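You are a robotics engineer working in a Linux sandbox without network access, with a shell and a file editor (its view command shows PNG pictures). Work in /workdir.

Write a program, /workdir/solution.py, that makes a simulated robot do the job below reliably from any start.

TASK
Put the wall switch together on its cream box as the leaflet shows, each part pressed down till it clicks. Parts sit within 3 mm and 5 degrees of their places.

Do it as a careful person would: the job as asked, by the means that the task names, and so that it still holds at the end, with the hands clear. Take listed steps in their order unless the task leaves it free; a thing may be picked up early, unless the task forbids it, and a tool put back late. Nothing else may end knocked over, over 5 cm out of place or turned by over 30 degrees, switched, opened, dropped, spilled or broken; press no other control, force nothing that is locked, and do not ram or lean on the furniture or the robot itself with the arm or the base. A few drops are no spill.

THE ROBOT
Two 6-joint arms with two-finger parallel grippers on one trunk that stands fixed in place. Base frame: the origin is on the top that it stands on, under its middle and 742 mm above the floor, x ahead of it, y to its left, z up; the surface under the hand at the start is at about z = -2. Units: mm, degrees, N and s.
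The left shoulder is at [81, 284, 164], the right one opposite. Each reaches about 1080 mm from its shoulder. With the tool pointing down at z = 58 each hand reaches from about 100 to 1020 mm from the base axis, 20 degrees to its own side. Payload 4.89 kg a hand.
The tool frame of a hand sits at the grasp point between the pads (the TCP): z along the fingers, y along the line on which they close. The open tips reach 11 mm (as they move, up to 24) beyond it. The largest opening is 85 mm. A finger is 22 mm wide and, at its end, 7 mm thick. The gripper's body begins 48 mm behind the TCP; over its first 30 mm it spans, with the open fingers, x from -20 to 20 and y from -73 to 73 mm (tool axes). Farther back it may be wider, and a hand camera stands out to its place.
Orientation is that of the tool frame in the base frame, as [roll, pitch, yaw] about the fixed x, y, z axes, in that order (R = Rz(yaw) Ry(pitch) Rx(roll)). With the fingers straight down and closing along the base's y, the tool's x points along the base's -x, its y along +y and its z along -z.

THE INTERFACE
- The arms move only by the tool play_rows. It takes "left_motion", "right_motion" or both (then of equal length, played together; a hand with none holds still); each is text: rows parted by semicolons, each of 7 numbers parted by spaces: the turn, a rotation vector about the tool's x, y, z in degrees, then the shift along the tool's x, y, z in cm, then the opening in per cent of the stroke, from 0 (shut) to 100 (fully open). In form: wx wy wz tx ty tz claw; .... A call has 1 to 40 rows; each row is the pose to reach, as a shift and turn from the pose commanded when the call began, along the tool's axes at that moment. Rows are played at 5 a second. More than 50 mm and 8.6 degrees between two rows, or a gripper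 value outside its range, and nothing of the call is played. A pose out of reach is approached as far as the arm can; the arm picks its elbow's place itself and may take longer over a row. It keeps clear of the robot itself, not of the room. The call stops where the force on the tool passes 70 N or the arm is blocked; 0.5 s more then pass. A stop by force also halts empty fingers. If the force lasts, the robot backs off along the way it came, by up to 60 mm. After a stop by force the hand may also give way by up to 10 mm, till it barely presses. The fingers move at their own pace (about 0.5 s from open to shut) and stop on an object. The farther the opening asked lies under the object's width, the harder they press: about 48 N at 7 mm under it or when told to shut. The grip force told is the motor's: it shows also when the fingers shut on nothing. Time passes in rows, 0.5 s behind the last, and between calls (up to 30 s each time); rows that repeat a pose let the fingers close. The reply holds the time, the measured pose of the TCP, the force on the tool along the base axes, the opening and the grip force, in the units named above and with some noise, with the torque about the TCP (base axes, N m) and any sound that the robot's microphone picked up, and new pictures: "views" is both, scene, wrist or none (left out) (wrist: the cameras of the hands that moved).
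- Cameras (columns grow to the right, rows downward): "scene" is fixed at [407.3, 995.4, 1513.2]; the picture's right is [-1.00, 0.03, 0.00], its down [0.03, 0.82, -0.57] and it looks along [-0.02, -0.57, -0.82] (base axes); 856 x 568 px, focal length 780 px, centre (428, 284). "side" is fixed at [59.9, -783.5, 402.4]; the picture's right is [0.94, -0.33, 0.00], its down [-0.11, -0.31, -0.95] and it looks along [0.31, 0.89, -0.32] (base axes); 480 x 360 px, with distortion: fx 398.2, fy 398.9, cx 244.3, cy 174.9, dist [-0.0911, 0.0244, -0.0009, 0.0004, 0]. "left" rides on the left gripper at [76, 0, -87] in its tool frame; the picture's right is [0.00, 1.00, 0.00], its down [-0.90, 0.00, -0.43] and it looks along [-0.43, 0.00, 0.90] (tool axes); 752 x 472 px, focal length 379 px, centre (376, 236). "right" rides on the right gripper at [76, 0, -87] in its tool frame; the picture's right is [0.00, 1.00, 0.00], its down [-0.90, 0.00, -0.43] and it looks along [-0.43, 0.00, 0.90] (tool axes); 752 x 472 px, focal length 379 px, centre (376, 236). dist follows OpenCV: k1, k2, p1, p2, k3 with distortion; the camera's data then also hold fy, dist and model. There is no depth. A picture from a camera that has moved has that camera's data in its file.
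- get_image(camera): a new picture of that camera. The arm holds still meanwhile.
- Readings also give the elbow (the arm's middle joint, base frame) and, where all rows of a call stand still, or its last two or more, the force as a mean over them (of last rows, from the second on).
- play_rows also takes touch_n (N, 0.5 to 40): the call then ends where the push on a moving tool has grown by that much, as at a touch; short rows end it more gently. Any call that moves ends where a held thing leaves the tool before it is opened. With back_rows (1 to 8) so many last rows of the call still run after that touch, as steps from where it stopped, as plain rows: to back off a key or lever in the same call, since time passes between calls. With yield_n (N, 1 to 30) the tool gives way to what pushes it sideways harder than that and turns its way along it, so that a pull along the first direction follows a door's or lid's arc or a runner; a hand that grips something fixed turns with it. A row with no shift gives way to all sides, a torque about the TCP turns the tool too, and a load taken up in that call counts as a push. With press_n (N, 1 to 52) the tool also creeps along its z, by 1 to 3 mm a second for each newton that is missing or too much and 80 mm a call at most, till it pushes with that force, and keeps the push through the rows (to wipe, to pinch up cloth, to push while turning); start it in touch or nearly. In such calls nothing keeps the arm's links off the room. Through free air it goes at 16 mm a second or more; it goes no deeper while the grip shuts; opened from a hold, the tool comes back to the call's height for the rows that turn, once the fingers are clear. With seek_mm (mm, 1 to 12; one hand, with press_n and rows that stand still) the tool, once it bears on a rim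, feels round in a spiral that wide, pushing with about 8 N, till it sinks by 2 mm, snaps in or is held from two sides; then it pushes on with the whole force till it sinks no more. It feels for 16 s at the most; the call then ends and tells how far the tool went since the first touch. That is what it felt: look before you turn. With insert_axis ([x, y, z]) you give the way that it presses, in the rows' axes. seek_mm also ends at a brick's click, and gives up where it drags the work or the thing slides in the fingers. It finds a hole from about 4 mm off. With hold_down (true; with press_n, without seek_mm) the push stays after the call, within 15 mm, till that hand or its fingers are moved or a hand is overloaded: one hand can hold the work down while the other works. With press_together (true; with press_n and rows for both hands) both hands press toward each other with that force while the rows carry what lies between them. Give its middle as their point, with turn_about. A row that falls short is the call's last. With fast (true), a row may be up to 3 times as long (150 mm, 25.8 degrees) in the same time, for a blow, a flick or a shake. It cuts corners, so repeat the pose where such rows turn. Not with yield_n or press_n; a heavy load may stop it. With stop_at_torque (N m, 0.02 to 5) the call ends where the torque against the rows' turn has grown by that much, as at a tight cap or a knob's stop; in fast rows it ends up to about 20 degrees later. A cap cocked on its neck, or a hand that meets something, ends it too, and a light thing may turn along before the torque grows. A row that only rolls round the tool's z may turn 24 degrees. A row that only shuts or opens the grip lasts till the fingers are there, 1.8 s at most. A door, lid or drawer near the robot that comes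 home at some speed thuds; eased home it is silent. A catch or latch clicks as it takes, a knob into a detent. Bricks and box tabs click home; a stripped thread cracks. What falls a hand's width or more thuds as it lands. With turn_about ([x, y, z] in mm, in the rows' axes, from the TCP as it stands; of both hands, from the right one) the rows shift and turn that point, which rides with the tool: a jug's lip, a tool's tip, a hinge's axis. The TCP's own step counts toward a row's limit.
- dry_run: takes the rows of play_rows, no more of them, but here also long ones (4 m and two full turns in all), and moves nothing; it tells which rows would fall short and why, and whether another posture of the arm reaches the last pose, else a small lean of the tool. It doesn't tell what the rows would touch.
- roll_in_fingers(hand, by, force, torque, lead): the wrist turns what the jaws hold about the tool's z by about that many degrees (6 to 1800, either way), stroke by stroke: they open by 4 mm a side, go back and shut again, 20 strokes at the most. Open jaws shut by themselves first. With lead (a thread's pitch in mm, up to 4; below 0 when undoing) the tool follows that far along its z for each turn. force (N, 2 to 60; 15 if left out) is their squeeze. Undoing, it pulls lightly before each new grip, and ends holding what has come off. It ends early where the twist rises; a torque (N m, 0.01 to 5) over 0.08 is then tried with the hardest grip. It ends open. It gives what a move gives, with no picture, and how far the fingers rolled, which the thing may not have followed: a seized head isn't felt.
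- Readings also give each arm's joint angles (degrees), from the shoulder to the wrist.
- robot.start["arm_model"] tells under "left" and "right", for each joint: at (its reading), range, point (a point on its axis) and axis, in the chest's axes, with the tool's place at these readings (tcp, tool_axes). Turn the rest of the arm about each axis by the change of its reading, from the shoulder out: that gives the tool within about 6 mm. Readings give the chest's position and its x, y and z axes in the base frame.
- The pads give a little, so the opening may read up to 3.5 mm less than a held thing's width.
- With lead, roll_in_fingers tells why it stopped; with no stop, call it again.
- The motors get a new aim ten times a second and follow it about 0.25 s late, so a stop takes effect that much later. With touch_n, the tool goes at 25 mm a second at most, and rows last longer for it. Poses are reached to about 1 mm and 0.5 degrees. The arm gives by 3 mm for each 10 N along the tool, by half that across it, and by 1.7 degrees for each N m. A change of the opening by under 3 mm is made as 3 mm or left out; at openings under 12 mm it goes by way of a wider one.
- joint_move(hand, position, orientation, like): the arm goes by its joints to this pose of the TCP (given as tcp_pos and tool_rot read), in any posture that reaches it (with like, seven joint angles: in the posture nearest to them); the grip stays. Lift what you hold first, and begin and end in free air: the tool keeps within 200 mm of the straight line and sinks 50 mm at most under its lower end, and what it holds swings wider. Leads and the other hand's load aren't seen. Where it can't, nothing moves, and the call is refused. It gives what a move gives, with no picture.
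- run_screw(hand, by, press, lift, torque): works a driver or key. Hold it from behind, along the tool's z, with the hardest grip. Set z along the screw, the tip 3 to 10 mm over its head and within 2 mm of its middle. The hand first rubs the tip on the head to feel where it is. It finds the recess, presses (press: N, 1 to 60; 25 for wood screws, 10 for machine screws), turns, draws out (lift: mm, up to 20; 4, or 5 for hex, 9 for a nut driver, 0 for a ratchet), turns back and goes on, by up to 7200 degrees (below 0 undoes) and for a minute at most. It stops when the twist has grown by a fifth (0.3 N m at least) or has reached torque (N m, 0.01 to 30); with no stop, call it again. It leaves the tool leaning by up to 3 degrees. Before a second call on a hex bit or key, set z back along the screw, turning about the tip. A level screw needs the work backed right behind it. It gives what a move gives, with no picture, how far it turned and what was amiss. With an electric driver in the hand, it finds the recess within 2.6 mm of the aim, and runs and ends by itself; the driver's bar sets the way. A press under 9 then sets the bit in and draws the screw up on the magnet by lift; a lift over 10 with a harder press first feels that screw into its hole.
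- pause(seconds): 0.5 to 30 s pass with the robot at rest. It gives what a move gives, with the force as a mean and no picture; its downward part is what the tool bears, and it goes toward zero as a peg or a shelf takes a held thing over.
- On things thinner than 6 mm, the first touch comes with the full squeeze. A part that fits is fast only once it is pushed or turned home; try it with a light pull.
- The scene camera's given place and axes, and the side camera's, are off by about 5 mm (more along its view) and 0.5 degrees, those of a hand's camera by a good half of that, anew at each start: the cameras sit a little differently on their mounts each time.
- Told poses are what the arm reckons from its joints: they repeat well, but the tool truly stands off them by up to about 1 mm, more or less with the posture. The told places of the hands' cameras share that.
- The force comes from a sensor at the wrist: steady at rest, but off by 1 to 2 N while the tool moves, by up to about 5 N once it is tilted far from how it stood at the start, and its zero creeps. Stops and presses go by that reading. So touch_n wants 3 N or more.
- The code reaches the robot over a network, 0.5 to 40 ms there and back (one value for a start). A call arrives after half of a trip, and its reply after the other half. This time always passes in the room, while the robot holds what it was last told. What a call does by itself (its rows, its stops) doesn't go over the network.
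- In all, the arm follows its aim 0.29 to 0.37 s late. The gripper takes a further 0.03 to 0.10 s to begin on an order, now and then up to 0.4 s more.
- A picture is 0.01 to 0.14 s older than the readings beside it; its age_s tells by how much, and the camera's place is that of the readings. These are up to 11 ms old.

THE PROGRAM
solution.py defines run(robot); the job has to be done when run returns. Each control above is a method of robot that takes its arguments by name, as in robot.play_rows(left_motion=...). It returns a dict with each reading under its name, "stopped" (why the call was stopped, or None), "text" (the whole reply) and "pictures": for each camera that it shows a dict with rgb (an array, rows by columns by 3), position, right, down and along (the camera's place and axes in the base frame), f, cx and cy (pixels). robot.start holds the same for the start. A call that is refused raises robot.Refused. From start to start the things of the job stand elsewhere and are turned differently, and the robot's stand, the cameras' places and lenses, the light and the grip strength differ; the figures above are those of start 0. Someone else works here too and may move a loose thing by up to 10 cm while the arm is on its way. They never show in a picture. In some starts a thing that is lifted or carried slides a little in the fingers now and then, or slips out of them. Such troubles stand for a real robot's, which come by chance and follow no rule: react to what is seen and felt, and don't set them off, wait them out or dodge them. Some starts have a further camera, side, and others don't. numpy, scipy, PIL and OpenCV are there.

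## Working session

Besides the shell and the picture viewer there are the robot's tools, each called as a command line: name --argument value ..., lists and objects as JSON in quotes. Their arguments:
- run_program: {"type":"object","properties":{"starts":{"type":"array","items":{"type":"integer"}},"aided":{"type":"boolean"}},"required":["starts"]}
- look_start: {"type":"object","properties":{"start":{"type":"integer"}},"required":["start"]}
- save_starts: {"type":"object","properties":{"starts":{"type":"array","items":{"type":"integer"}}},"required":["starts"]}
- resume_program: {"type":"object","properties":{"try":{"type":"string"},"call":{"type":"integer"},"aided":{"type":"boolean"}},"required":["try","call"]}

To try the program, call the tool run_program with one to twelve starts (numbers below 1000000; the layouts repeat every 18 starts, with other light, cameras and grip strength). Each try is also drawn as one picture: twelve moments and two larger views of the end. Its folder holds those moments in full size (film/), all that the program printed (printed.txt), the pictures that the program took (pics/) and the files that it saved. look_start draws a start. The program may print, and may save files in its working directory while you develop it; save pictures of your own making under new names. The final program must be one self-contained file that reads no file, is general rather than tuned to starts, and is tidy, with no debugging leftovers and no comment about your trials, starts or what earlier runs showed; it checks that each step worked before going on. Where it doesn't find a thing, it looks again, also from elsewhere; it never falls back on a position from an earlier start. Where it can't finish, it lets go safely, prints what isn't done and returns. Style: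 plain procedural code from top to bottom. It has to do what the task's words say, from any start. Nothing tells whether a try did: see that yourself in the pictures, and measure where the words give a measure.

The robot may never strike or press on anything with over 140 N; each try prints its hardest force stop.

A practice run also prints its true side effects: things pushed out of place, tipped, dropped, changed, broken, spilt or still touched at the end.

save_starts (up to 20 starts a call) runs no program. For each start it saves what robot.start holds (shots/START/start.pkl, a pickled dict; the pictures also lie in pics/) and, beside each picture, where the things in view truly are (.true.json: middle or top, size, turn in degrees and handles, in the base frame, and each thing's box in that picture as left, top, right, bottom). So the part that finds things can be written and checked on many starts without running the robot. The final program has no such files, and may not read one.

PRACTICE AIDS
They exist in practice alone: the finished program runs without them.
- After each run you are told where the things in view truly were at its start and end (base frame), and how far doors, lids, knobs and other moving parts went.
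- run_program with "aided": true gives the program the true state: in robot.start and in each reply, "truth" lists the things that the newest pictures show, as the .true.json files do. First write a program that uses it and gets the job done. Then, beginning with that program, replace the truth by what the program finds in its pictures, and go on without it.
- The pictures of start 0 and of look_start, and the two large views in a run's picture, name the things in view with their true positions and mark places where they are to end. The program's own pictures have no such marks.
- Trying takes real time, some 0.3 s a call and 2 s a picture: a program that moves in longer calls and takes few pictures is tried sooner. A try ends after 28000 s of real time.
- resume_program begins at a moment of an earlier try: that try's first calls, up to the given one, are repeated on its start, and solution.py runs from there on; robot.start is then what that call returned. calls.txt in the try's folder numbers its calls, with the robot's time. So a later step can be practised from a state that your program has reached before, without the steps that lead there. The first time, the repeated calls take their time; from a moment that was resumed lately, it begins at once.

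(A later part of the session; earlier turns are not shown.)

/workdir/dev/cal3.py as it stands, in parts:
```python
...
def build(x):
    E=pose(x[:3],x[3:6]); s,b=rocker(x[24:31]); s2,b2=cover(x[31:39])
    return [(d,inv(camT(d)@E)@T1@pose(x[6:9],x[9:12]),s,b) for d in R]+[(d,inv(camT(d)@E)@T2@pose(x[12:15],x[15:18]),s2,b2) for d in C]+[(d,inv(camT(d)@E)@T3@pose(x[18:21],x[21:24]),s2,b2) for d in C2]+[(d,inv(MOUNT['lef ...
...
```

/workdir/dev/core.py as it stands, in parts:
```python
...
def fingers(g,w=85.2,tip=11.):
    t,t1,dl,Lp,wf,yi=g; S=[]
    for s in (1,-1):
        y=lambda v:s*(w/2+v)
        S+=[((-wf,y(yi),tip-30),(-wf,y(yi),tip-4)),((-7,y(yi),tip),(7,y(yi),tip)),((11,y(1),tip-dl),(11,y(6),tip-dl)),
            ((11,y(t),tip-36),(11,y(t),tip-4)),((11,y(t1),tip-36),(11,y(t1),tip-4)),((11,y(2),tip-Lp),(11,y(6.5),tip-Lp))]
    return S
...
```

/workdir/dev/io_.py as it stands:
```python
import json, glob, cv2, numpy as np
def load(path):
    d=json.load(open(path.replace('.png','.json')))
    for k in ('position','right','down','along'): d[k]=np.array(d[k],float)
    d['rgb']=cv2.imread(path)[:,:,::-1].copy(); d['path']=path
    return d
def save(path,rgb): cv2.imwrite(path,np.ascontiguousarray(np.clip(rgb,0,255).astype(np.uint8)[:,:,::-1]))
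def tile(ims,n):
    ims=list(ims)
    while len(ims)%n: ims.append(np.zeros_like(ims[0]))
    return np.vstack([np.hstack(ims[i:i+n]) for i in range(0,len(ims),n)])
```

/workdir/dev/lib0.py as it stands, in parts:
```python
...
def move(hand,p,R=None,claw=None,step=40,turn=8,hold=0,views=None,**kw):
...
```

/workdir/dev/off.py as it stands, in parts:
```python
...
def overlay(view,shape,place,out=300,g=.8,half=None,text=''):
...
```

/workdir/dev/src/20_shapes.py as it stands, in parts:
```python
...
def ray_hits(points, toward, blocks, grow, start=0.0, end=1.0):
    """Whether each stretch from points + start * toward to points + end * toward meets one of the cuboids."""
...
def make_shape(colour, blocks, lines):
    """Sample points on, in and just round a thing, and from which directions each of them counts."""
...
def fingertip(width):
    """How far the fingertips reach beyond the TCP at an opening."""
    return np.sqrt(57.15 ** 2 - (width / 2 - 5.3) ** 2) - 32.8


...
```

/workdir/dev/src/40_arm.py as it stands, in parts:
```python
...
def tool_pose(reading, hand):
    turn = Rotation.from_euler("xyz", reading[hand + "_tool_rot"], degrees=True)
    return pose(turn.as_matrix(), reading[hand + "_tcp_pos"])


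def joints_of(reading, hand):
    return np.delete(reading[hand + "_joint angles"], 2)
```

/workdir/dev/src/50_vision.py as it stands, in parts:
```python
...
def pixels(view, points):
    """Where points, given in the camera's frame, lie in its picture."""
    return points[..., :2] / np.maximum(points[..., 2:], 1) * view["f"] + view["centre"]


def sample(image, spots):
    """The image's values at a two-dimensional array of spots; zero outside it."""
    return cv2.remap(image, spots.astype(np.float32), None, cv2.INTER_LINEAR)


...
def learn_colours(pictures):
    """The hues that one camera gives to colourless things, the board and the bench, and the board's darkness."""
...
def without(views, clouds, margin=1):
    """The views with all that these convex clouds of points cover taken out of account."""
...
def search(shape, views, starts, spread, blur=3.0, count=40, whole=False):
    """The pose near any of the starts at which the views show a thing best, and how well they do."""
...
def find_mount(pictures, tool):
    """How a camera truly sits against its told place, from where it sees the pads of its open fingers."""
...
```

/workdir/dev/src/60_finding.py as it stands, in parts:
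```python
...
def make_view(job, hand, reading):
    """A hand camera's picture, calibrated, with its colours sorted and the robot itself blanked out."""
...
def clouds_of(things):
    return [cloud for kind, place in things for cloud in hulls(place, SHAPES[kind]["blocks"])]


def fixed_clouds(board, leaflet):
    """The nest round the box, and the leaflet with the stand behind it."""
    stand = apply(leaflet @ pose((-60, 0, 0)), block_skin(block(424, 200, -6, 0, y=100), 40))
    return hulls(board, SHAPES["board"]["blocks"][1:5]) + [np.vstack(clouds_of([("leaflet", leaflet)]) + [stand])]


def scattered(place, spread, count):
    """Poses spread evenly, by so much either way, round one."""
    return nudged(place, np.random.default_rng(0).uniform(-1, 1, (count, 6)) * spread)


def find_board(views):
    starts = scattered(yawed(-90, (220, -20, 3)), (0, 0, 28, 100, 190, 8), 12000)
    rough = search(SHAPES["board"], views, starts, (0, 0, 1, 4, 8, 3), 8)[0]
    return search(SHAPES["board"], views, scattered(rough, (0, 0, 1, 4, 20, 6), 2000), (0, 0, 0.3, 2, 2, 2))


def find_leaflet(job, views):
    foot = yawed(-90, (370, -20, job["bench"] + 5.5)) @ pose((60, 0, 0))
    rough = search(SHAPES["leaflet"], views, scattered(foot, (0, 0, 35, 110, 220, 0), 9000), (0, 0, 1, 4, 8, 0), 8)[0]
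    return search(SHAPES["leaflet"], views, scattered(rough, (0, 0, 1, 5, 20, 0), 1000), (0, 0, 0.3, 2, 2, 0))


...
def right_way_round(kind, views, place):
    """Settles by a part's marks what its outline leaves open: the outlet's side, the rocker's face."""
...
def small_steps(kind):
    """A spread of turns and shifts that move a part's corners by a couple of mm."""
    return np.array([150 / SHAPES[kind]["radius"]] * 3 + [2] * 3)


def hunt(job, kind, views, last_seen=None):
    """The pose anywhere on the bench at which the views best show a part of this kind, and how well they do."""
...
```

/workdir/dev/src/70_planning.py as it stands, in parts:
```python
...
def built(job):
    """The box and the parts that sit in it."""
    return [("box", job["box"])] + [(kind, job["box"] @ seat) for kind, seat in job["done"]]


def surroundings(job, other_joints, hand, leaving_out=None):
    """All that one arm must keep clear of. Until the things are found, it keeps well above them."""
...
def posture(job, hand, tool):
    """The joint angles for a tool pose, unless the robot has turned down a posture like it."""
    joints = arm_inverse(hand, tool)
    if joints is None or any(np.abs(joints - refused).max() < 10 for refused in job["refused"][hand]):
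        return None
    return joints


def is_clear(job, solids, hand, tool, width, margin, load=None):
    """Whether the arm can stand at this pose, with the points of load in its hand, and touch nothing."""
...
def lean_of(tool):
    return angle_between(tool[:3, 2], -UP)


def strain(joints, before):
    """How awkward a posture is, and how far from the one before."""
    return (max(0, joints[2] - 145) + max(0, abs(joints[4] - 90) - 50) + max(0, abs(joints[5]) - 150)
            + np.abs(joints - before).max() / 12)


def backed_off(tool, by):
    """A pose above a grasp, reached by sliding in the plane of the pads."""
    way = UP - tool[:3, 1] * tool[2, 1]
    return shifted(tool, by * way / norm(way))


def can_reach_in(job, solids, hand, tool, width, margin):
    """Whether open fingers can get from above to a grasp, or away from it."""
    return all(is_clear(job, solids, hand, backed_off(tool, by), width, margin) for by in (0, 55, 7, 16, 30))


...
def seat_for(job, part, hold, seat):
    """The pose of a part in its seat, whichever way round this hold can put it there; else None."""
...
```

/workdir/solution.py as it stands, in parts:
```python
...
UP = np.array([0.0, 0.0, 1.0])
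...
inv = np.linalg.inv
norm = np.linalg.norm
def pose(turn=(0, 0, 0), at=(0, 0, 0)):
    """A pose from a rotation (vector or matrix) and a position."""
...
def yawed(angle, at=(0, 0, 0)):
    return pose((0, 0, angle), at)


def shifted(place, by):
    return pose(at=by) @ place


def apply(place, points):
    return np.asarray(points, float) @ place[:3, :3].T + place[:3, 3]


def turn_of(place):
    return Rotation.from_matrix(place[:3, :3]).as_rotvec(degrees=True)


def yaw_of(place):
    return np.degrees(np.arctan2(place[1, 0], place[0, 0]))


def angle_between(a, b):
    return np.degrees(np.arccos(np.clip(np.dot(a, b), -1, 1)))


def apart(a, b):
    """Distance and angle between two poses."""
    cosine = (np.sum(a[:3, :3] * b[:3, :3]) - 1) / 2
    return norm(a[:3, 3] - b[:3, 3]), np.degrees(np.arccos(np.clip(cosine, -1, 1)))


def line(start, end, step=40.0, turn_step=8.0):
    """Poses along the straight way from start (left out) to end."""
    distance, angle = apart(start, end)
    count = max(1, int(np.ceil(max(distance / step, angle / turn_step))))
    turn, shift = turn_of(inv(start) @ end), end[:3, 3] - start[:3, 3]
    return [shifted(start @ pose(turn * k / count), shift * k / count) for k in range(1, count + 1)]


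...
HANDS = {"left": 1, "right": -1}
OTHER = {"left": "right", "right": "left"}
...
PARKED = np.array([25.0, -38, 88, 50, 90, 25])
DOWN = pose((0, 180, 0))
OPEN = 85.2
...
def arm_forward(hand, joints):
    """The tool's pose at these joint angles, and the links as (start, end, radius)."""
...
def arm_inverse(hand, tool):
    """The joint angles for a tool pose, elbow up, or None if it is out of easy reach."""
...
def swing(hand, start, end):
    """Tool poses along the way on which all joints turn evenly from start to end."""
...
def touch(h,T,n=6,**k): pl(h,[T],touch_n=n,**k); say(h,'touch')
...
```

```bash
cd /workdir && cat > dev/src/80_moving.py <<'EOF'


# ---------------------------------------------------------------- moving and feeling

HOVER = 55.0
GIVE = 0.36  # mm that the arm yields for each newton that it presses with


def here(job):
    return tool_pose(job["reading"], job["hand"])


def read(job, name):
    return job["reading"][job["hand"] + "_" + name]


def note(job, reply):
    """Keeps a reply's readings and counts the clicks heard."""
    job["reading"] = {**job["reading"], **reply}
    job["clicks"] += any(sound in str(reply.get("heard")) for sound in ("snap", "click"))


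def motion(job, start, poses):
    """The rows that take the working hand from start through these poses."""
    claw = np.clip(100 * job["width"] / OPEN, 0, 100)
    rows = [(*turn_of(step), *step[:3, 3] / 10, claw) for step in inv(start) @ poses]
    return {job["hand"] + "_motion": "; ".join(" ".join("%.4f" % value for value in row) for row in rows)}


def play(job, poses, rehearse=False, **options):
    """Takes the working hand through poses. Tells why it didn't get through them, or None if it did."""
    rows, stopped = [here(job)], None
    for place in poses:
        rows += line(rows[-1], place, 46, 8.3)
    while len(rows) > 1 and not stopped:
        count = 1
        while count < min(40, len(rows) - 1) and apart(rows[0], rows[count])[1] < 150:
            count += 1
        order, rows = motion(job, rows[0], rows[1:count + 1]), rows[count:]
        if rehearse and "would fall short: row" in job["robot"].dry_run(**order)["text"]:
            return "out of reach"
        note(job, job["robot"].play_rows(**order, **options))
        stopped = job["reading"]["stopped"]
    return stopped


def set_width(job, width):
    job["width"] = min(width, OPEN)
    play(job, [here(job)] * 4)


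def feel_to(job, goal, step=5.0):
    """Moves straight toward a pose, the slower the shorter the step. Tells whether a touch ended the move."""
    return bool(play(job, line(here(job), goal, step, step) + [goal], touch_n=5))


def check_hold(job):
    """Makes sure that the part in the hand, if there is one, is still between the fingers."""
    hold = job["held"]
    if hold and abs(read(job, "gripper_width") - hold["width"]) > 4:
        job["held"] = None
        hold["part"]["place"] = here(job) @ inv(hold["tool"])
        hold["part"]["place"][2, 3] = job["bench"] + 15
        raise RuntimeError("the %s is not in the fingers" % hold["part"]["kind"])


def room_for(job):
    """What the working arm has to keep clear of as things stand, and the points of the part that it carries."""
    hand, hold = job["hand"], job["held"]
    solids = surroundings(job, joints_of(job["reading"], OTHER[hand]), hand, hold and hold["part"])
    return solids, apply(inv(hold["tool"]), SHAPES[hold["part"]["kind"]]["skin"]) if hold else None


def detours(start, goal):
    """Lists of poses to go by on the way from start to goal, the short ways first."""
    yield []
    for rise in (0, 35, 80, 140, 220):
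        top = max(start[2, 3], goal[2, 3]) + rise
        yield [shifted(start, rise * UP), shifted(goal, rise * UP)]
        yield [shifted(end, (top - end[2, 3]) * UP) for end in (start, goal)]
    random = np.random.default_rng(0)
    for middle in scattered(pose(at=(250, 0, 300)) @ DOWN, (20, 20, 120, 130, 400, 130), 200):
        first, last = (shifted(end, random.uniform((-50, -50, 10), (50, 50, 130))) for end in (start, goal))
        yield [first, middle, last]


def clear_ways(job, goal):
    """Ways for the working hand to a pose on which it stays well away from everything."""
    hand, start, (solids, load) = job["hand"], here(job), room_for(job)
    for detour in detours(start, goal):
        corners = [joints_of(job["reading"], hand)] + [posture(job, hand, place) for place in detour + [goal]]
        if any(corner is None for corner in corners):
            continue
        way = [place for a, b in zip(corners, corners[1:]) if np.abs(a - b).max() > 0.3 for place in swing(hand, a, b)]
        leeways = [min(np.dot(apart(place, end), (1, 2)) for end in (start, goal)) for place in way]
        if all(leeway < 15 or is_clear(job, solids, hand, place, job["width"], min(14, leeway / 4), load)
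               for place, leeway in zip(way, leeways)):
            yield way + [goal]


def travel(job, goal):
    """Takes the working hand through free air to a pose, and makes sure that it got there."""
    for attempt in range(5):
        for way in list(itertools.islice(clear_ways(job, goal), 1 + attempt ** 2))[-1:]:
            play(job, way, rehearse=True)
        check_hold(job)
        if max(apart(here(job), goal)) < 4:
            return
    joints = arm_inverse(job["hand"], goal)
    if joints is not None:
        job["refused"][job["hand"]].append(joints)
    raise RuntimeError("the %s hand finds no way to %s" % (job["hand"], goal[:3, 3].round()))


def use(job, hand):
    """Makes a hand the working one, with the other one parked."""
    if hand != job["hand"]:
        travel(job, arm_forward(job["hand"], PARKED)[0])
        job.update(hand=hand, width=OPEN)


def press(job, unloaded, most):
    """Pushes down harder and harder, till a click or till that force, and eases off. Tells how low the hand came."""
    clicks = job["clicks"]
    for _ in range(16):
        missing = most - (read(job, "ft_force")[2] - unloaded)
        if job["clicks"] > clicks or missing < 2:
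            break
        play(job, [shifted(here(job), -np.clip(missing * GIVE, 1.5, 3) * UP)] * 2)
    lowest = here(job)[2, 3]
    play(job, [shifted(here(job), GIVE * max(0, read(job, "ft_force")[2] - unloaded) * UP)] * 2)
    return lowest


def let_go(job, gap):
    """Opens the fingers by so much either side and draws the hand up and away."""
    job["held"] = None
    set_width(job, read(job, "gripper_width") + 2 * gap)
    play(job, line(here(job), backed_off(here(job), HOVER), 12))


# ---------------------------------------------------------------- looking about

CAMERA, GAZE = np.array([76.0, 0, -87]), np.array([-0.43, 0, 0.903])
SURVEY = [(300, 400, 350), (220, 290, 350), (300, 180, 350), (220, 60, 350)]


def snap(job):
    note(job, job["robot"].get_image(camera=job["hand"]))
    return job["reading"]


def glance(job):
    return make_view(job, job["hand"], snap(job))


def viewpoint(job, target, distance, earlier):
    """A pose from which the working hand's camera sees a point well, from another side than in the earlier views."""
    hand, solids, options = job["hand"], room_for(job)[0], []
    for yaw, pitch, roll in itertools.product(range(0, 360, 15), (-14, 0, 12, 25, 42), (0, -22, 22)):
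        turn = yawed(yaw) @ pose((roll, pitch, 0)) @ DOWN
        tool, gaze = shifted(turn, target - apply(turn, CAMERA + distance * GAZE)), apply(turn, GAZE)
        joints = posture(job, hand, tool)
        if joints is not None and all(angle_between(gaze, view["place"][:3, 2]) > 28 for view in earlier):
            slant = max(0, angle_between(gaze, -UP) - 30)
            options.append((strain(joints, joints_of(job["reading"], hand)) + lean_of(tool) / 10 + slant / 3, tool))
    options.sort(key=lambda option: option[0])
    sight = np.linspace(CAMERA, CAMERA + (distance - 65) * GAZE, 14)
    for load, (_, tool) in itertools.product((sight, None), options):
        if is_clear(job, solids, hand, tool, OPEN, 16, load):
            return tool
    return None


def look_at(job, target, distance=185):
    """Views of a point from two sides, taken by the working hand or, if that can't get there, by the other one."""
    if viewpoint(job, target, distance, []) is None:
        use(job, OTHER[job["hand"]])
    job["width"], views = OPEN, []
    for _ in range(2):
        tool = viewpoint(job, target, distance, views)
        if tool is not None:
            travel(job, tool)
            views.append(glance(job))
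    return views


def survey(job):
    """Views of the whole bench from high up, from new places each time. The first ones calibrate the cameras."""
    views, level = [], pose((0, 25, 0)) @ DOWN
    aside = np.random.default_rng(job["surveys"]).uniform(-1, 1, 3) * (50, 60, 30) * bool(job["surveys"])
    job["surveys"] += 1
    for hand in (job["hand"], OTHER[job["hand"]]):
        use(job, hand)
        job["width"], readings = OPEN, []
        for eye in (SURVEY + aside) * (1, HANDS[hand], 1):
            tool = shifted(level, eye - apply(level, CAMERA))
            if is_clear(job, room_for(job)[0], hand, tool, OPEN, 5):
                travel(job, tool)
                readings.append(snap(job))
        if hand not in job["mount"]:
            pictures = [reading["pictures"][hand] for reading in readings]
            job["mount"][hand] = find_mount(pictures, tool_pose(readings[-1], hand))[0]
            job["colours"][hand] = learn_colours(pictures)
        views += [make_view(job, hand, reading) for reading in readings]
    return views


def assembly(job):
    """The shape of the box with the parts that are in it so far."""
    pieces = [("box", np.eye(4))] + job["done"]
    blocks, lines = (np.vstack([DRAWINGS[kind][k] + seat[:3, 3] for kind, seat in pieces]) for k in (1, 2))
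    return make_shape(None, blocks, lines[~ray_hits(lines.mean(1), UP, blocks, -0.6, 0, 1e4)])


def find_fixtures(job, views):
    """Finds the board, the box and the leaflet in a survey, and measures the first two from close by."""
    board, board_score = find_board(views)
    job["bench"] = board[2, 3] - 8
    box, box_score = search(SHAPES["box"], views, [board @ pose(at=(0, 0, 36))], (0, 0, 0.5, 1, 1, 1), 2, 1)
    leaflet, leaflet_score = find_leaflet(job, without(views, clouds_of([("box", box)])))
    if min(board_score, box_score, leaflet_score) < 0.35:
        raise RuntimeError("the board, its box and the leaflet don't all show")
    job.update(board=board, box=box, leaflet=leaflet)
    close = look_at(job, box[:3, 3])
    job["box"] = search(SHAPES["box"], close, scattered(box, (0, 0, 1, 4, 4, 5), 600), (0, 0, 0.3, 1, 1, 1), 3, 10)[0]
    close = without(close, clouds_of(built(job)))
    job["board"] = search(SHAPES["board"], close, scattered(board, (0, 0, 0, 3, 3, 5), 300), (0, 0, 0.1, 1, 1, 1), 3, 5)[0]
    job["bench"] = job["board"][2, 3] - 8


def missing(job):
    """The kinds of the parts that are neither in the box nor known to lie anywhere, the large ones first."""
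    kinds = [kind for kind, _ in STEPS[len(job["done"]):]]
    for part in job["loose"]:
        kinds.remove(part["kind"])
    return sorted(kinds, key=list(RESTS).index)


def review(job, views, wanted=None):
    """Brings the list of loose parts up to date with what these views show."""
    views = without(views, clouds_of(built(job)) + fixed_clouds(job["board"], job["leaflet"]))
    for part in sorted(job["loose"], key=lambda part: part is wanted):
        kind, shape, others = part["kind"], SHAPES[part["kind"]], [other for other in job["loose"] if other is not part]
        own = without(views, clouds_of((other["kind"], other["place"]) for other in others))
        if part is wanted:
            part["place"], score = hunt(job, kind, own, part["place"])
        elif any(sample(view["free"], pixels(view, apply(inv(view["place"]) @ part["place"], [shape["skin"]]))).mean() > 0.9
                 for view in own):
            place, score = search(shape, own, scattered(part["place"], 2 * small_steps(kind), 400), small_steps(kind), 3, 5)
            part["place"] = right_way_round(kind, own, place)
        else:
            continue
        if score < SURE:
            job["loose"] = others
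    for kind in missing(job):
        place, score = hunt(job, kind, without(views, clouds_of((part["kind"], part["place"]) for part in job["loose"])))
        if score > SURE:
            job["loose"].append({"kind": kind, "place": place, "setbacks": 0})
EOF
cat > dev/src/90_task.py <<'EOF'


# ---------------------------------------------------------------- the job

# The leaflet's steps: each part with the place of its middle, from the middle of the box's top.
STEPS = [("frame", (0, 0, -5)), ("mechanism", (-24, 0, -5)), ("mechanism", (24, 0, -5)), ("outlet", (0, 0, -1.5)),
         ("rocker", (-24, 0, 12)), ("rocker", (24, 0, 12)), ("cover", (0, 0, 7))]
# Where shut fingers can press on the parts that are open in the middle, and how the hand is turned for it.
PRESS_SPOTS = {"frame": [(12, 0, 0), (-12, 0, 0)], "cover": [(0, 31.5, 0), (0, -31.5, 0), (46, 0, 90), (-46, 0, 90)]}


def get_ready(job):
    """Brings both hands, high up, to their own sides of the bench."""
    for job["hand"] in HANDS:
        play(job, [shifted(here(job), max(0, 330 - here(job)[2, 3]) * UP)])
    for job["hand"] in HANDS:
        travel(job, pose(at=(270, 330 * HANDS[job["hand"]], 340)) @ DOWN)
    use(job, "left")


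def find_part(job, kind, seat):
    """A loose part of this kind, measured from close by with the hand that is to take it."""
    for _ in range(6):
        parts = [part for part in job["loose"] if part["kind"] == kind]
        if not parts:
            views = survey(job)
            if job["box"] is None:
                find_fixtures(job, views)
            review(job, views)
            continue
        part = min(parts, key=lambda part: (part["setbacks"] // 2, part["place"][2, 2] < 0.8))
        hold, last_seen = plan(job, part, part["place"], seat), part["place"][:3, 3]
        use(job, hold["hand"] if hold else job["hand"])
        review(job, look_at(job, last_seen), part)
        if any(part is other for other in job["loose"]) and norm(part["place"][:3, 3] - last_seen) < 30:
            return part
        if kind in missing(job):
            review(job, look_at(job, last_seen, 300))
    raise LookupError("no %s is to be seen" % kind)


def pick_up(job, part, hold):
    """Takes a part in the planned way, after a last look that it still lies there."""
    kind, job["width"] = part["kind"], hold["opening"]
    travel(job, backed_off(part["place"] @ hold["tool"], HOVER))
    others = built(job) + [(other["kind"], other["place"]) for other in job["loose"] if other is not part]
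    views = without([glance(job)], clouds_of(others))
    place, score = search(SHAPES[kind], views, [part["place"]], small_steps(kind) / 4, 3, 1)
    if score < 0.7 * SURE or apart(place, part["place"])[0] > 4:
        raise RuntimeError("the %s is no longer where it was" % kind)
    tool = part["place"] @ hold["tool"]
    if feel_to(job, tool) and apart(here(job), tool)[0] > 3:
        raise RuntimeError("the fingers met something on their way to the %s" % kind)
    set_width(job, hold["width"] - 9)
    job["held"] = {**hold, "part": part}
    check_hold(job)
    play(job, line(here(job), backed_off(tool, HOVER), 10))
    check_hold(job)


def lay_down(job, place):
    """Sets the part in the hand down at a place, by touch."""
    part, tool = job["held"]["part"], place @ job["held"]["tool"]
    travel(job, backed_off(tool, HOVER))
    unloaded = read(job, "ft_force")[2]
    if not feel_to(job, shifted(tool, 7 * UP)):
        feel_to(job, shifted(tool, -8 * UP), 1.5)
    check_hold(job)
    press(job, unloaded, 4)
    part["place"] = here(job) @ inv(job["held"]["tool"])
    let_go(job, 6)


def measure_hold(job, view):
    """Measures how the part sits between the fingers."""
    hold = job["held"]
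    shape, before = {**SHAPES[hold["part"]["kind"]], "colour": None}, inv(hold["tool"])
    views = [{**view, "place": inv(here(job)) @ view["place"]}]
    starts = np.concatenate([[before], scattered(before, (1, 12, 1, 7, 1, 7), 1500)])
    hold["tool"] = inv(search(shape, views, starts, (0.2, 1.5, 0.2, 1, 0.3, 1), 3, 20)[0])


def line_up(job, seat):
    """Brings the part in the hand exactly above its seat, going by pictures that show both."""
    hold, shape, views = job["held"], assembly(job), []
    kind = hold["part"]["kind"]
    free = shape["corners"][:, 2].max() - apply(seat, SHAPES[kind]["corners"])[:, 2].min()
    travel(job, shifted(job["box"] @ seat @ hold["tool"], HOVER * UP))
    for height in (free + 8, free + 2):
        view = glance(job)
        measure_hold(job, view)
        views += without([view], clouds_of([(kind, here(job) @ inv(hold["tool"]))]), 2)
        starts = np.concatenate([[job["box"]], scattered(job["box"], (0, 0, 1.5, 3, 3, 2), 500)])
        job["box"] = search(shape, views, starts, (0, 0, 0.3, 1, 1, 1), 3, 10)[0]
        feel_to(job, shifted(job["box"] @ seat @ hold["tool"], height * UP))
        check_hold(job)


def press_home(job, kind, seat, clicks):
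    """Presses a part that lies in its seat with the shut fingers, till it clicks."""
    top = SHAPES[kind]["corners"][:, 2].max()
    for x, y, yaw in PRESS_SPOTS.get(kind, [(0, 0, 0)]):
        if job["clicks"] > clicks:
            break
        job["width"], solids = 0, room_for(job)[0]
        tools = [job["box"] @ seat @ yawed(yaw + turn, (x, y, top + fingertip(0))) @ DOWN for turn in (0, 180)]
        tools = [tool for tool in tools if can_reach_in(job, solids, job["hand"], shifted(tool, 8 * UP), 0, 0)]
        if tools:
            tool = min(tools, key=lambda tool: apart(tool, here(job))[1])
            travel(job, shifted(tool, 25 * UP))
            unloaded = read(job, "ft_force")[2]
            feel_to(job, shifted(tool, -3 * UP), 2)
            press(job, unloaded, 56)
            play(job, line(here(job), shifted(tool, HOVER * UP), 15))


def put_in(job, seat):
    """Sets the part in the hand into its seat and presses it down till it clicks."""
    hold = job["held"]
    part, kind = hold["part"], hold["part"]["kind"]
    seat = seat_for(job, part, hold, seat)
    line_up(job, seat)
    tool, unloaded, clicks = job["box"] @ seat @ hold["tool"], read(job, "ft_force")[2], job["clicks"]
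    feel_to(job, shifted(tool, -2 * UP), 1.5)
    proud = press(job, unloaded, 12) - tool[2, 3]
    if proud > 4.5:
        raise RuntimeError("the %s doesn't go into its place" % kind)
    if job["clicks"] == clicks:
        press(job, unloaded, 26)
    part["place"] = job["box"] @ seat
    let_go(job, 4)
    press_home(job, kind, seat, clicks)
    if job["clicks"] == clicks:
        raise RuntimeError("the %s didn't click" % kind)
    job["done"].append((kind, seat))
    job["loose"] = [other for other in job["loose"] if other is not part]


def get_clear(job):
    """Lays down what the hand holds and takes the hand up into free air."""
    feel_to(job, backed_off(here(job), np.clip(150 - here(job)[2, 3], 1, HOVER)))
    if job["held"]:
        lay_down(job, job["held"]["part"]["place"])


def install(job, kind, seat):
    """Gets a part of this kind into its seat, turning it upright first if need be. Starts anew after a setback."""
    for _ in range(12):
        part = None
        try:
            part = find_part(job, kind, seat)
            hold = plan(job, part, part["place"], seat)
            if hold is None:
                raise RuntimeError("there is no way to take hold of the %s" % kind)
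            pick_up(job, part, hold)
            if "via" not in hold:
                return put_in(job, seat)
            lay_down(job, hold["via"])
        except (RuntimeError, job["robot"].Refused) as setback:
            print("Trying again:", setback)
            if part:
                part["setbacks"] += 1
            get_clear(job)
    raise RuntimeError("too many setbacks with the " + kind)


def run(robot):
    job = {"robot": robot, "reading": robot.start, "hand": "left", "width": OPEN, "held": None, "clicks": 0,
           "refused": {hand: [] for hand in HANDS}, "mount": {}, "colours": {}, "surveys": 0,
           "box": None, "loose": [], "done": []}
    try:
        get_ready(job)
        for kind, middle in STEPS:
            install(job, kind, pose(at=middle))
            print("The %s clicked into place." % kind)
    except (RuntimeError, LookupError, robot.Refused) as trouble:
        print("Giving up: %s. Not put in: %s." % (trouble, ", ".join(kind for kind, _ in STEPS[len(job["done"]):])))
    get_clear(job)
EOF
cat > dev/debug.py <<'EOF'


# ======== dev-only logging
import pickle as _pk, time as _tm, copy as _cp, traceback as _tb
np.set_printoptions(precision=1, suppress=True, linewidth=220)
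_D = {"snaps": [], "n": 0, "job": None, "log": open("log.txt", "w"), "where": []}
_NAME={'cover':'cover plate','frame':'support frame','outlet':'slim outlet insert','mechanism':'switch mechanism','rocker':'rocker key','box':'surface box'}
def _log(*a): print(*a, file=_D["log"], flush=True)
def _fmt(T): return "%s y%.1f t%.1f" % (T[:3, 3], yaw_of(T), angle_between(T[:3, 2], UP))
_note = note
def note(job, reply):
    _note(job, reply); _D["job"] = job; _D["n"] += 1
    if not reply.get("pictures"):
        _log("    %6.1f %s" % (reply["clock"], "/".join(_D["where"][-2:])), job["hand"][0], read(job, "tcp_pos"), read(job, "tool_rot"), read(job, "ft_force"), read(job, "gripper_width"), read(job, "grasp_force"), reply.get("heard", ""), (reply["stopped"] or "")[-60:])
_snap = snap
def snap(job):
    r = _snap(job)
    state = _cp.deepcopy({k: v for k, v in job.items() if k not in ("robot", "reading")})
    _D["snaps"].append(dict(where=list(_D["where"]), job=state, reading={k: v for k, v in r.items() if k != "pictures"}))
    _log("    PIC", len(_D["snaps"]) - 1)
    return r
def _wrap(name, after=None):
    f = globals()[name]
    def g(*a, **k):
        _D["where"].append(name); t = _tm.process_time()
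        try: r = f(*a, **k)
        except Exception as e:
            if name in ("pick_up", "put_in", "lay_down", "find_part", "get_clear"): _log("FAIL", name, repr(e))
            raise
        finally: _D["where"].pop()
        if after: _log(name, after(r, *a, **k), "(%.1fs)" % (_tm.process_time() - t))
        return r
    globals()[name] = g
def _err(kind, T):
    L = [o for s in _D["snaps"][-1:] for o in s["reading"].get("truth", []) if o["name"] == _NAME.get(kind)]
    if not L: return ""
    o = min(L, key=lambda o: norm(T[:3, 3] - o["centre"]))
    return " err %s tilt %s" % (T[:3, 3] - o["centre"], o["tilt"])
def _kind(shape): return next((k for k, s in SHAPES.items() if s["blocks"] is shape["blocks"]), "other")
for _n in "travel feel_to press set_width let_go look_at survey find_part pick_up lay_down line_up press_home put_in get_clear review".split(): _wrap(_n)
_wrap("search", lambda r, shape, *a, **k: "%s %s %.2f %s%s" % (_D["where"][-1:], _kind(shape), r[1], _fmt(r[0]), _err(_kind(shape), r[0]) if "measure_hold" not in _D["where"] else ""))
_mh = measure_hold
def measure_hold(job, *a):
    b = inv(job["held"]["tool"]); _D["where"].append("measure_hold")
    try: r = _mh(job, *a)
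    finally: _D["where"].pop()
    n = inv(job["held"]["tool"])
    _log("HOLD", job["held"]["part"]["kind"], "shift", n[:3, 3] - b[:3, 3], "turn", turn_of(n @ inv(b)))
    return r
_plan = plan
def plan(job, part, place, seat, *a):
    t = _tm.process_time(); h = _plan(job, part, place, seat, *a)
    if not a: _log("PLAN", part["kind"], _fmt(place), h and (h["hand"], h["width"], h["opening"], round(lean_of(place @ h["tool"])), h["tool"][:3, 3], _fmt(h["via"]) if "via" in h else "final"), "(%.1fs)" % (_tm.process_time() - t))
    return h
_press = press
def press(job, unloaded, most):
    z = _press(job, unloaded, most)
    if "put_in" in _D["where"]:
        kind, at = STEPS[len(job["done"])]; seat = job["box"] @ pose(at=at)
        goal = (seat @ job["held"]["tool"])[2, 3] if job["held"] else seat[2, 3] + SHAPES[kind]["corners"][:, 2].max() + fingertip(0)
        _log("PRESS", kind, "held" if job["held"] else "shut", most, "proud %.1f" % (z - goal), "clicks", job["clicks"])
    return z
_let_go = let_go
def let_go(job, *a):
    if "put_in" in _D["where"] and _EXTRA:
        _D["where"].append("seated"); snap(job); _D["where"].pop()
    return _let_go(job, *a)
_EXTRA = True
_run = run
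def run(robot):
    t = _tm.time()
    try: _run(robot)
    except Exception: _log(_tb.format_exc()); print(_tb.format_exc()[-600:])
    job = _D["job"]
    try:
        if _EXTRA and job["box"] is not None and not job["held"]: _D["where"].append("end"); look_at(job, job["box"][:3, 3])
    except Exception: pass
    _pk.dump(_D["snaps"], open("snaps.pkl", "wb"))
    print("clock %.0f real %.0f cpu %.0f calls %d pics %d" % (job["reading"]["clock"], _tm.time() - t, _tm.process_time(), _D["n"], len(_D["snaps"])))
EOF
cat > dev/build.sh <<'EOF'
#!/bin/bash
cd /workdir && cat dev/src/*.py "$@" > solution.py && python3 -c "import ast;ast.parse(open('solution.py').read())" && wc -l solution.py
EOF
chmod +x dev/build.sh; dev/build.sh dev/debug.py; cd /tmp && python3 -c "
exec(open('/workdir/solution.py').read())"
```

```text
1394 solution.py
```

run_program --starts '[15,2]' --aided true

```text
start 15: the program ran to its end; ended at 740 s after 549 calls; force stops 0; side effects: none; picture: runs/010_start15/film.png
truly, at the start (base frame, mm): support frame middle [309.0, 339.0, 8.0], turned -110.0 degrees; switch mechanism middle [267.0, 235.0, 16.0], turned -98.0 degrees; switch mechanism middle [306.0, 132.0, 11.0], turned -177.0 degrees; slim outlet insert middle [224.0, 152.0, 11.0], turned 95.0 degrees; rocker key middle [211.0, -65.0, 7.0], turned -101.0 degrees; rocker key middle [255.0, -132.0, 7.0], turned 135.0 degrees; cover plate middle [230.0, -259.0, 8.0], turned -156.0 degrees; wall switch leaflet middle [507.0, 31.0, 125.0], turned -99.0 degrees
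truly, at the end (base frame, mm): support frame middle [251.0, 46.0, 31.0], turned -101.0 degrees; switch mechanism middle [247.0, 22.0, 31.0], turned -101.0 degrees; switch mechanism middle [255.0, 69.0, 31.0], turned -101.0 degrees; slim outlet insert middle [251.0, 46.0, 34.0], turned -101.0 degrees; rocker key middle [247.0, 22.0, 48.0], turned -100.0 degrees; rocker key middle [255.0, 69.0, 49.0], turned -101.0 degrees; cover plate middle [251.0, 46.0, 43.0], turned -101.0 degrees; surface box middle [251.0, 46.0, 18.0], turned -101.0 degrees; wall switch board middle [250.0, 45.0, 1.0], turned -101.0 degrees; wall switch leaflet middle [507.0, 31.0, 125.0], turned -99.0 degrees
The frame clicked into place.
Trying again: the mechanism doesn't go into its place
The mechanism clicked into place.
Trying again: the mechanism doesn't go into its place
Trying again: the mechanism doesn't go into its place
Trying again: the mechanism doesn't go into its place
The mechanism clicked into place.
Trying again: the outlet doesn't go into its place
Trying again: the outlet doesn't go into its place
The outlet clicked into place.
The rocker clicked into place.
The rocker clicked into place.
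The cover clicked into place.
clock 740 real 932 cpu 73 calls 454 pics 97

start 2: the program ran to its end; ended at 546 s after 391 calls; force stops 0; side effects: none; picture: runs/010_start2/film.png
truly, at the start (base frame, mm): support frame middle [158.0, 223.0, 12.0], turned -72.0 degrees; switch mechanism middle [246.0, 152.0, 11.0], turned 5.0 degrees; switch mechanism middle [235.0, 87.0, 15.0], turned -88.0 degrees; slim outlet insert middle [160.0, 123.0, 15.0], turned 155.0 degrees; rocker key middle [277.0, -196.0, 11.0], turned 65.0 degrees; rocker key middle [297.0, -251.0, 11.0], turned -117.0 degrees; cover plate middle [292.0, -367.0, 17.0], turned -83.0 degrees; wall switch leaflet middle [444.0, -91.0, 129.0], turned -80.0 degrees
truly, at the end (base frame, mm): support frame middle [222.0, -84.0, 36.0], turned -78.0 degrees; switch mechanism middle [217.0, -60.0, 35.0], turned -78.0 degrees; switch mechanism middle [227.0, -107.0, 36.0], turned 102.0 degrees; slim outlet insert middle [222.0, -84.0, 38.0], turned -78.0 degrees; rocker key middle [227.0, -107.0, 53.0], turned 102.0 degrees; rocker key middle [217.0, -60.0, 52.0], turned 103.0 degrees; cover plate middle [222.0, -84.0, 47.0], turned -78.0 degrees; surface box middle [222.0, -84.0, 22.0], turned -78.0 degrees; wall switch board middle [221.0, -84.0, 5.0], turned -78.0 degrees; wall switch leaflet middle [444.0, -91.0, 129.0], turned -80.0 degrees
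The frame clicked into place.
The mechanism clicked into place.
Trying again: the mechanism doesn't go into its place
Trying again: the mechanism doesn't go into its place
The mechanism clicked into place.
The outlet clicked into place.
The rocker clicked into place.
The rocker clicked into place.
The cover clicked into place.
clock 546 real 649 cpu 55 calls 325 pics 69
```

```bash
cd /workdir; grep -v '^    ' runs/010_start15/log.txt | grep -v "'review'" | cut -c1-150 | head -120
```

```text
search ['survey'] other 0.80 [-1.6 -0.7 -2.6] y-0.6 t0.5 (0.6s)
search ['survey'] other 0.79 [-1.9 -1.   3.6] y-0.1 t0.3 (0.6s)
search ['find_part'] board 0.54 [249.5  44.5   2.3] y-100.5 t0.0 (3.0s)
search ['find_part'] board 0.54 [249.6  44.5   2.3] y-100.6 t0.0 (1.0s)
search ['find_part'] box 0.66 [248.7  44.   37.4] y-100.7 t0.0 err [-1.3 -1.  19.4] tilt 0 (0.2s)
search ['find_part'] leaflet 0.50 [410.2  45.8  -0.2] y-99.6 t60.0 (1.8s)
search ['find_part'] leaflet 0.48 [410.5  45.7  -0.2] y-99.7 t60.0 (0.7s)
search ['find_part'] box 0.78 [249.8  44.7  36. ] y-100.4 t0.0 err [-0.2 -0.3 18. ] tilt 0 (0.2s)
search ['find_part'] board 0.53 [249.8  44.6   0.4] y-100.6 t0.0 (0.2s)
PLAN frame [311.5 337.5   6.5] y69.9 t1.1 ('right', np.float64(25.4), np.float64(37.4), 1, array([ 0. ,  0. , 22.4]), 'final') (0.1s)
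PLAN frame [309.7 338.6   8.2] y70.5 t0.3 ('right', np.float64(25.4), np.float64(37.4), 0, array([ 0. ,  0. , 22.4]), 'final') (0.0s)
search ['pick_up'] frame 0.70 [309.5 338.5   8.8] y70.6 t0.3 err [ 0.5 -0.5  0.8] tilt 0 (0.1s)
search ['measure_hold'] frame 0.58 [-0.5 -0.1 21.6] y90.3 t179.5 (0.2s)
HOLD frame shift [-0.5 -0.1 -0.8] turn [0.2 0.5 0.3]
search ['line_up'] other 0.57 [249.1  43.9  36.7] y-100.3 t0.0 (0.1s)
search ['measure_hold'] frame 0.53 [-0.3  0.  22. ] y90.4 t179.2 (0.2s)
HOLD frame shift [0.2 0.1 0.4] turn [0.2 0.2 0.1]
search ['line_up'] other 0.65 [249.6  44.3  35.8] y-100.4 t0.0 (0.1s)
PRESS frame held 12 proud 1.7 clicks 0
PRESS frame held 26 proud 1.6 clicks 0
PRESS frame shut 56 proud -0.6 clicks 1
PLAN mechanism [304.9 130.2  17.3] y-149.9 t92.6 ('left', np.float64(45.0), np.float64(57.0), 43, array([-18.2,   0. ,  16.1]), '[315.  300.   16.4] y
PLAN mechanism [306.1 132.1  12.9] y-48.7 t89.4 ('left', np.float64(45.0), np.float64(57.0), 39, array([-15.7,   0. ,  19.1]), '[315.  300.   16.4] y1
search ['pick_up'] mechanism 0.36 [306.6 131.7  12.7] y-100.6 t91.9 err [ 0.6 -0.3  1.7] tilt 90 (0.1s)
PLAN mechanism [315.  300.7  16.6] y120.2 t0.3 ('left', np.float64(45.0), np.float64(57.0), 0, array([ 0. ,  0. , 29.7]), 'final') (0.1s)
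PLAN mechanism [314.7 301.7  18.7] y120.1 t2.2 ('left', np.float64(45.0), np.float64(57.0), 2, array([ 0. ,  0. , 29.7]), 'final') (0.1s)
search ['pick_up'] mechanism 0.56 [314.  302.4  19.7] y120.0 t5.2 err [-0.   0.4  3.7] tilt 0 (0.1s)
search ['measure_hold'] mechanism 0.40 [-0.7  0.7 31.1] y-179.8 t178.4 (0.2s)
HOLD mechanism shift [-0.7  0.7  1.4] turn [-1.   1.2  0.2]
search ['line_up'] other 0.63 [250.1  46.6  36.4] y-100.6 t0.0 (0.1s)
search ['measure_hold'] mechanism 0.39 [-0.6  0.6 30.3] y-179.4 t178.8 (0.2s)
HOLD mechanism shift [ 0.1 -0.1 -0.7] turn [ 0.8 -0.1  0.4]
search ['line_up'] other 0.65 [250.1  46.6  36.6] y-100.7 t0.0 (0.2s)
PRESS mechanism held 12 proud 11.9 clicks 1
FAIL put_in RuntimeError("the mechanism doesn't go into its place")
PLAN mechanism [314.2 302.1  18. ] y120.5 t2.4 ('left', np.float64(45.0), np.float64(57.0), 2, array([ 0. ,  0. , 29.7]), 'final') (0.1s)
PLAN mechanism [313.9 303.   17.5] y120.6 t0.6 ('left', np.float64(45.0), np.float64(57.0), 1, array([ 0. ,  0. , 29.7]), 'final') (0.1s)
search ['pick_up'] mechanism 0.55 [314.  302.9  18.2] y120.6 t3.5 err [-1.   0.9  2.2] tilt 0 (0.0s)
search ['measure_hold'] mechanism 0.39 [ 0.8  0.3 30.1] y-179.3 t179.2 (0.2s)
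HOLD mechanism shift [0.8 0.3 0.4] turn [ 0.8 -0.   0.7]
search ['line_up'] other 0.62 [250.2  46.8  36.3] y-100.8 t0.0 (0.1s)
search ['measure_hold'] mechanism 0.42 [ 0.5  0.6 30.4] y179.9 t180.0 (0.2s)
HOLD mechanism shift [-0.2  0.3  0.3] turn [-0.8 -0.  -0.8]
search ['line_up'] other 0.64 [250.2  46.8  36.4] y-100.8 t0.0 (0.2s)
PRESS mechanism held 12 proud 0.6 clicks 1
PRESS mechanism held 26 proud -0.8 clicks 2
PLAN mechanism [275.3 204.7  13. ] y-74.5 t90.6 ('right', np.float64(45.0), np.float64(57.0), 41, array([-12.6,   0. ,  16.6]), '[300.  225.   16.4] y
PLAN mechanism [275.8 205.8  10.8] y-40.0 t90.3 ('right', np.float64(45.0), np.float64(57.0), 40, array([-15.2,   0. ,  13.5]), '[300.  225.   16.4] y
search ['pick_up'] mechanism 0.62 [276.1 205.9  10.4] y-0.9 t89.8 err [ 1.1 -0.1 -0.6] tilt 90 (0.0s)
PLAN mechanism [300.  225.7  16.6] y0.1 t0.1 ('right', np.float64(45.0), np.float64(57.0), 0, array([ 0. ,  0. , 29.7]), 'final') (0.1s)
PLAN mechanism [300.  225.5  16.4] y0.9 t2.0 ('right', np.float64(45.0), np.float64(57.0), 2, array([ 0. ,  0. , 29.7]), 'final') (0.1s)
search ['pick_up'] mechanism 0.55 [299.3 225.   16.9] y-1.7 t2.8 err [ 0.3 -1.   0.9] tilt 0 (0.1s)
search ['measure_hold'] mechanism 0.36 [ 0.9 -0.2 29.3] y179.4 t178.3 (0.2s)
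HOLD mechanism shift [ 0.9 -0.2 -0.4] turn [-1.5 -0.8 -0.6]
search ['line_up'] other 0.69 [250.7  45.6  36.3] y-100.4 t0.0 (0.1s)
search ['measure_hold'] mechanism 0.35 [ 1.1  0.  28.9] y178.5 t177.6 (0.2s)
HOLD mechanism shift [ 0.2  0.2 -0.5] turn [-0.7 -0.2 -0.9]
search ['line_up'] other 0.71 [250.8  45.6  36.2] y-100.4 t0.0 (0.2s)
PRESS mechanism held 12 proud 13.6 clicks 2
FAIL put_in RuntimeError("the mechanism doesn't go into its place")
PLAN mechanism [300.2 225.8  18.4] y0.9 t2.1 ('right', np.float64(45.0), np.float64(57.0), 2, array([ 0. ,  0. , 29.7]), 'final') (0.1s)
PLAN mechanism [300.3 225.   16.5] y0.1 t2.4 ('right', np.float64(45.0), np.float64(57.0), 2, array([ 0. ,  0. , 29.7]), 'final') (0.1s)
search ['pick_up'] mechanism 0.57 [299.2 223.9  16.9] y-1.6 t4.2 err [-0.8 -1.1  0.9] tilt 0 (0.1s)
search ['measure_hold'] mechanism 0.40 [-0.1 -0.5 29.3] y180.0 t179.1 (0.1s)
HOLD mechanism shift [-0.1 -0.5 -0.4] turn [-0.5 -0.7 -0. ]
search ['line_up'] other 0.63 [250.9  45.4  36.3] y-100.5 t0.0 (0.1s)
search ['measure_hold'] mechanism 0.33 [-0.  -0.6 29.6] y179.3 t178.7 (0.2s)
HOLD mechanism shift [ 0.1 -0.1  0.3] turn [-0.7  0.1 -0.7]
search ['line_up'] other 0.69 [250.9  45.4  36.3] y-100.6 t0.0 (0.2s)
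PRESS mechanism held 12 proud 9.9 clicks 2
FAIL put_in RuntimeError("the mechanism doesn't go into its place")
PLAN mechanism [300.1 225.2  16.8] y-0.1 t2.5 ('right', np.float64(45.0), np.float64(57.0), 3, array([ 0. ,  0. , 29.7]), 'final') (0.1s)
PLAN mechanism [299.8 225.4  16.4] y-0.5 t1.9 ('right', np.float64(45.0), np.float64(57.0), 2, array([ 0. ,  0. , 29.7]), 'final') (0.1s)
search ['pick_up'] mechanism 0.57 [299.7 225.3  17.9] y-0.7 t3.5 err [-0.3 -0.7  1.9] tilt 0 (0.0s)
search ['measure_hold'] mechanism 0.38 [ 0.9 -0.5 29.9] y179.0 t179.1 (0.2s)
HOLD mechanism shift [ 0.9 -0.5  0.2] turn [-0.8 -0.4 -1. ]
search ['line_up'] other 0.69 [250.8  45.5  36.2] y-100.6 t0.0 (0.1s)
search ['measure_hold'] mechanism 0.38 [ 1.3 -0.1 29.3] y178.1 t178.6 (0.2s)
HOLD mechanism shift [ 0.4  0.4 -0.6] turn [-0.5 -0.1 -0.9]
search ['line_up'] other 0.72 [250.7  45.4  36.3] y-100.6 t0.0 (0.2s)
PRESS mechanism held 12 proud 11.1 clicks 2
FAIL put_in RuntimeError("the mechanism doesn't go into its place")
PLAN mechanism [300.  225.6  17.8] y-0.6 t2.1 ('right', np.float64(45.0), np.float64(57.0), 2, array([ 0. ,  0. , 29.7]), 'final') (0.1s)
PLAN mechanism [300.1 225.1  16.1] y-1.9 t1.6 ('right', np.float64(45.0), np.float64(57.0), 2, array([ 0. ,  0. , 29.7]), 'final') (0.1s)
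search ['pick_up'] mechanism 0.54 [299.4 224.7  16.2] y-4.4 t2.3 err [-0.6 -0.3  0.2] tilt 0 (0.1s)
search ['measure_hold'] mechanism 0.38 [ 0.9 -0.5 28.4] y179.4 t179.4 (0.2s)
HOLD mechanism shift [ 0.9 -0.5 -1.3] turn [ 0.5 -0.3 -0.6]
search ['line_up'] other 0.66 [250.5  45.8  36.2] y-100.5 t0.0 (0.1s)
search ['measure_hold'] mechanism 0.33 [ 0.7 -0.3 29. ] y179.0 t178.1 (0.2s)
HOLD mechanism shift [-0.2  0.1  0.6] turn [-1.  -1.5 -0.4]
search ['line_up'] other 0.72 [250.7  45.6  36.3] y-100.6 t0.0 (0.2s)
PRESS mechanism held 12 proud 1.0 clicks 2
PRESS mechanism held 26 proud 0.7 clicks 2
PRESS mechanism shut 56 proud -1.5 clicks 3
PLAN outlet [224.1 151.6  10.6] y42.1 t93.5 ('right', np.float64(45.0), np.float64(57.0), 34, array([-23.1,   0. ,   1.9]), '[255.  195.   19.9] y-80.
PLAN outlet [223.7 153.   11.2] y-5.6 t90.6 ('right', np.float64(45.0), np.float64(57.0), 31, array([-20.1,   0. ,   7.1]), '[180.  195.   11.9] y-160
search ['pick_up'] outlet 0.50 [224.  152.2  11.8] y50.9 t91.1 err [ 0.  -0.8  0.8] tilt 90 (0.1s)
PLAN outlet [180.  195.9  11.1] y-159.9 t0.2 ('right', np.float64(45.0), np.float64(57.0), 0, array([ 0. ,  0. , 29.4]), 'final') (0.1s)
PLAN outlet [178.3 195.7  12.2] y19.3 t3.9 ('right', np.float64(45.0), np.float64(57.0), 4, array([ 0. ,  0. , 29.4]), 'final') (0.1s)
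search ['pick_up'] outlet 0.59 [179.  195.8  12. ] y20.3 t1.9 err [-0.  -0.2  0. ] tilt 0 (0.1s)
search ['measure_hold'] outlet 0.46 [-2.  -0.6 30.2] y179.6 t178.2 (0.2s)
HOLD outlet shift [-2.  -0.6  0.8] turn [ 0.1 -1.8 -0.4]
search ['line_up'] other 0.47 [250.8  46.   36.6] y-100.5 t0.0 (0.1s)
search ['measure_hold'] outlet 0.47 [-2.4 -0.7 30.2] y179.3 t178.3 (0.2s)
HOLD outlet shift [-0.4 -0.1  0.1] turn [-0.2  0.1 -0.3]
search ['line_up'] other 0.51 [250.7  46.   36.5] y-100.5 t0.0 (0.3s)
PRESS outlet held 12 proud 10.6 clicks 3
FAIL put_in RuntimeError("the outlet doesn't go into its place")
PLAN outlet [178.6 195.3  11.5] y19.4 t3.9 ('right', np.float64(45.0), np.float64(57.0), 4, array([ 0. ,  0. , 29.4]), 'final') (0.0s)
PLAN outlet [176.6 195.1  11.7] y18.9 t1.1 ('right', np.float64(45.0), np.float64(57.0), 1, array([ 0. ,  0. , 29.4]), 'final') (0.0s)
search ['pick_up'] outlet 0.60 [176.2 194.9  12.4] y18.0 t1.2 err [ 0.2 -0.1  0.4] tilt 0 (0.0s)
search ['measure_hold'] outlet 0.41 [-0.8 -0.2 29.7] y179.4 t179.1 (0.2s)
HOLD outlet shift [-0.8 -0.2  0.3] turn [-0.9  0.2 -0.6]
search ['line_up'] other 0.52 [250.8  45.8  36.3] y-100.5 t0.0 (0.1s)
search ['measure_hold'] outlet 0.44 [-0.8 -0.2 29.5] y178.8 t178.5 (0.2s)
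HOLD outlet shift [-0.   0.  -0.2] turn [-0.4  0.3 -0.6]
search ['line_up'] other 0.52 [250.8  45.7  36.8] y-100.4 t0.0 (0.3s)
PRESS outlet held 12 proud 10.4 clicks 3
FAIL put_in RuntimeError("the outlet doesn't go into its place")
PLAN outlet [176.7 195.   12.1] y18.9 t1.3 ('right', np.float64(45.0), np.float64(57.0), 1, array([ 0. ,  0. , 29.4]), 'final') (0.1s)
```

```bash
cd /workdir && ls runs/010_start15/pics | head -12; cat >> dev/off.py <<'EOF'
def snaps(run):
    d=glob.glob(f'/workdir/runs/{run}')[0]; S=pickle.load(open(d+'/snaps.pkl','rb'))
    P=sorted([p for p in glob.glob(d+'/pics/*.png') if not p.split('/')[-1].startswith('000_')],key=lambda p:int(p.split('/')[-1].split('_')[0]))
    assert len(P)==len(S),(len(P),len(S))
    for k,(s,p) in enumerate(zip(S,P)): s['path']=p; s['n']=k; s['run']=run
    return S
def restore(s):
    job=dict(s['job']); h=job['hand']; job['reading']={**s['reading'],'pictures':{h:load(s['path'])}}
    return job,(make_view(job,h,job['reading']) if h in job['mount'] else None)
EOF
cat > /tmp/t.py <<'EOF'
exec(open('/workdir/dev/off.py').read())
S=snaps('010_start15'); ims=[]
L=[s for s in S if 'line_up' in s['where'] and s['job']['held']['part']['kind'] in('mechanism','outlet')]
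for s in L[1::2][::2][:4]:
    job,v=restore(s); measure_hold(job,v); h=job['held']
    ims.append(overlay(v,SHAPES[h['part']['kind']],here(job)@inv(h['tool']),700,.7,text=str(s['n'])))
save('dev/m1.png',tile(ims,2))
EOF
python3 /tmp/t.py
```

```text
000_left.json
000_left.png
000_right.json
000_right.png
000_scene.json
000_scene.png
000_side.json
000_side.png
012_left.json
012_left.png
016_left.json
016_left.png
```

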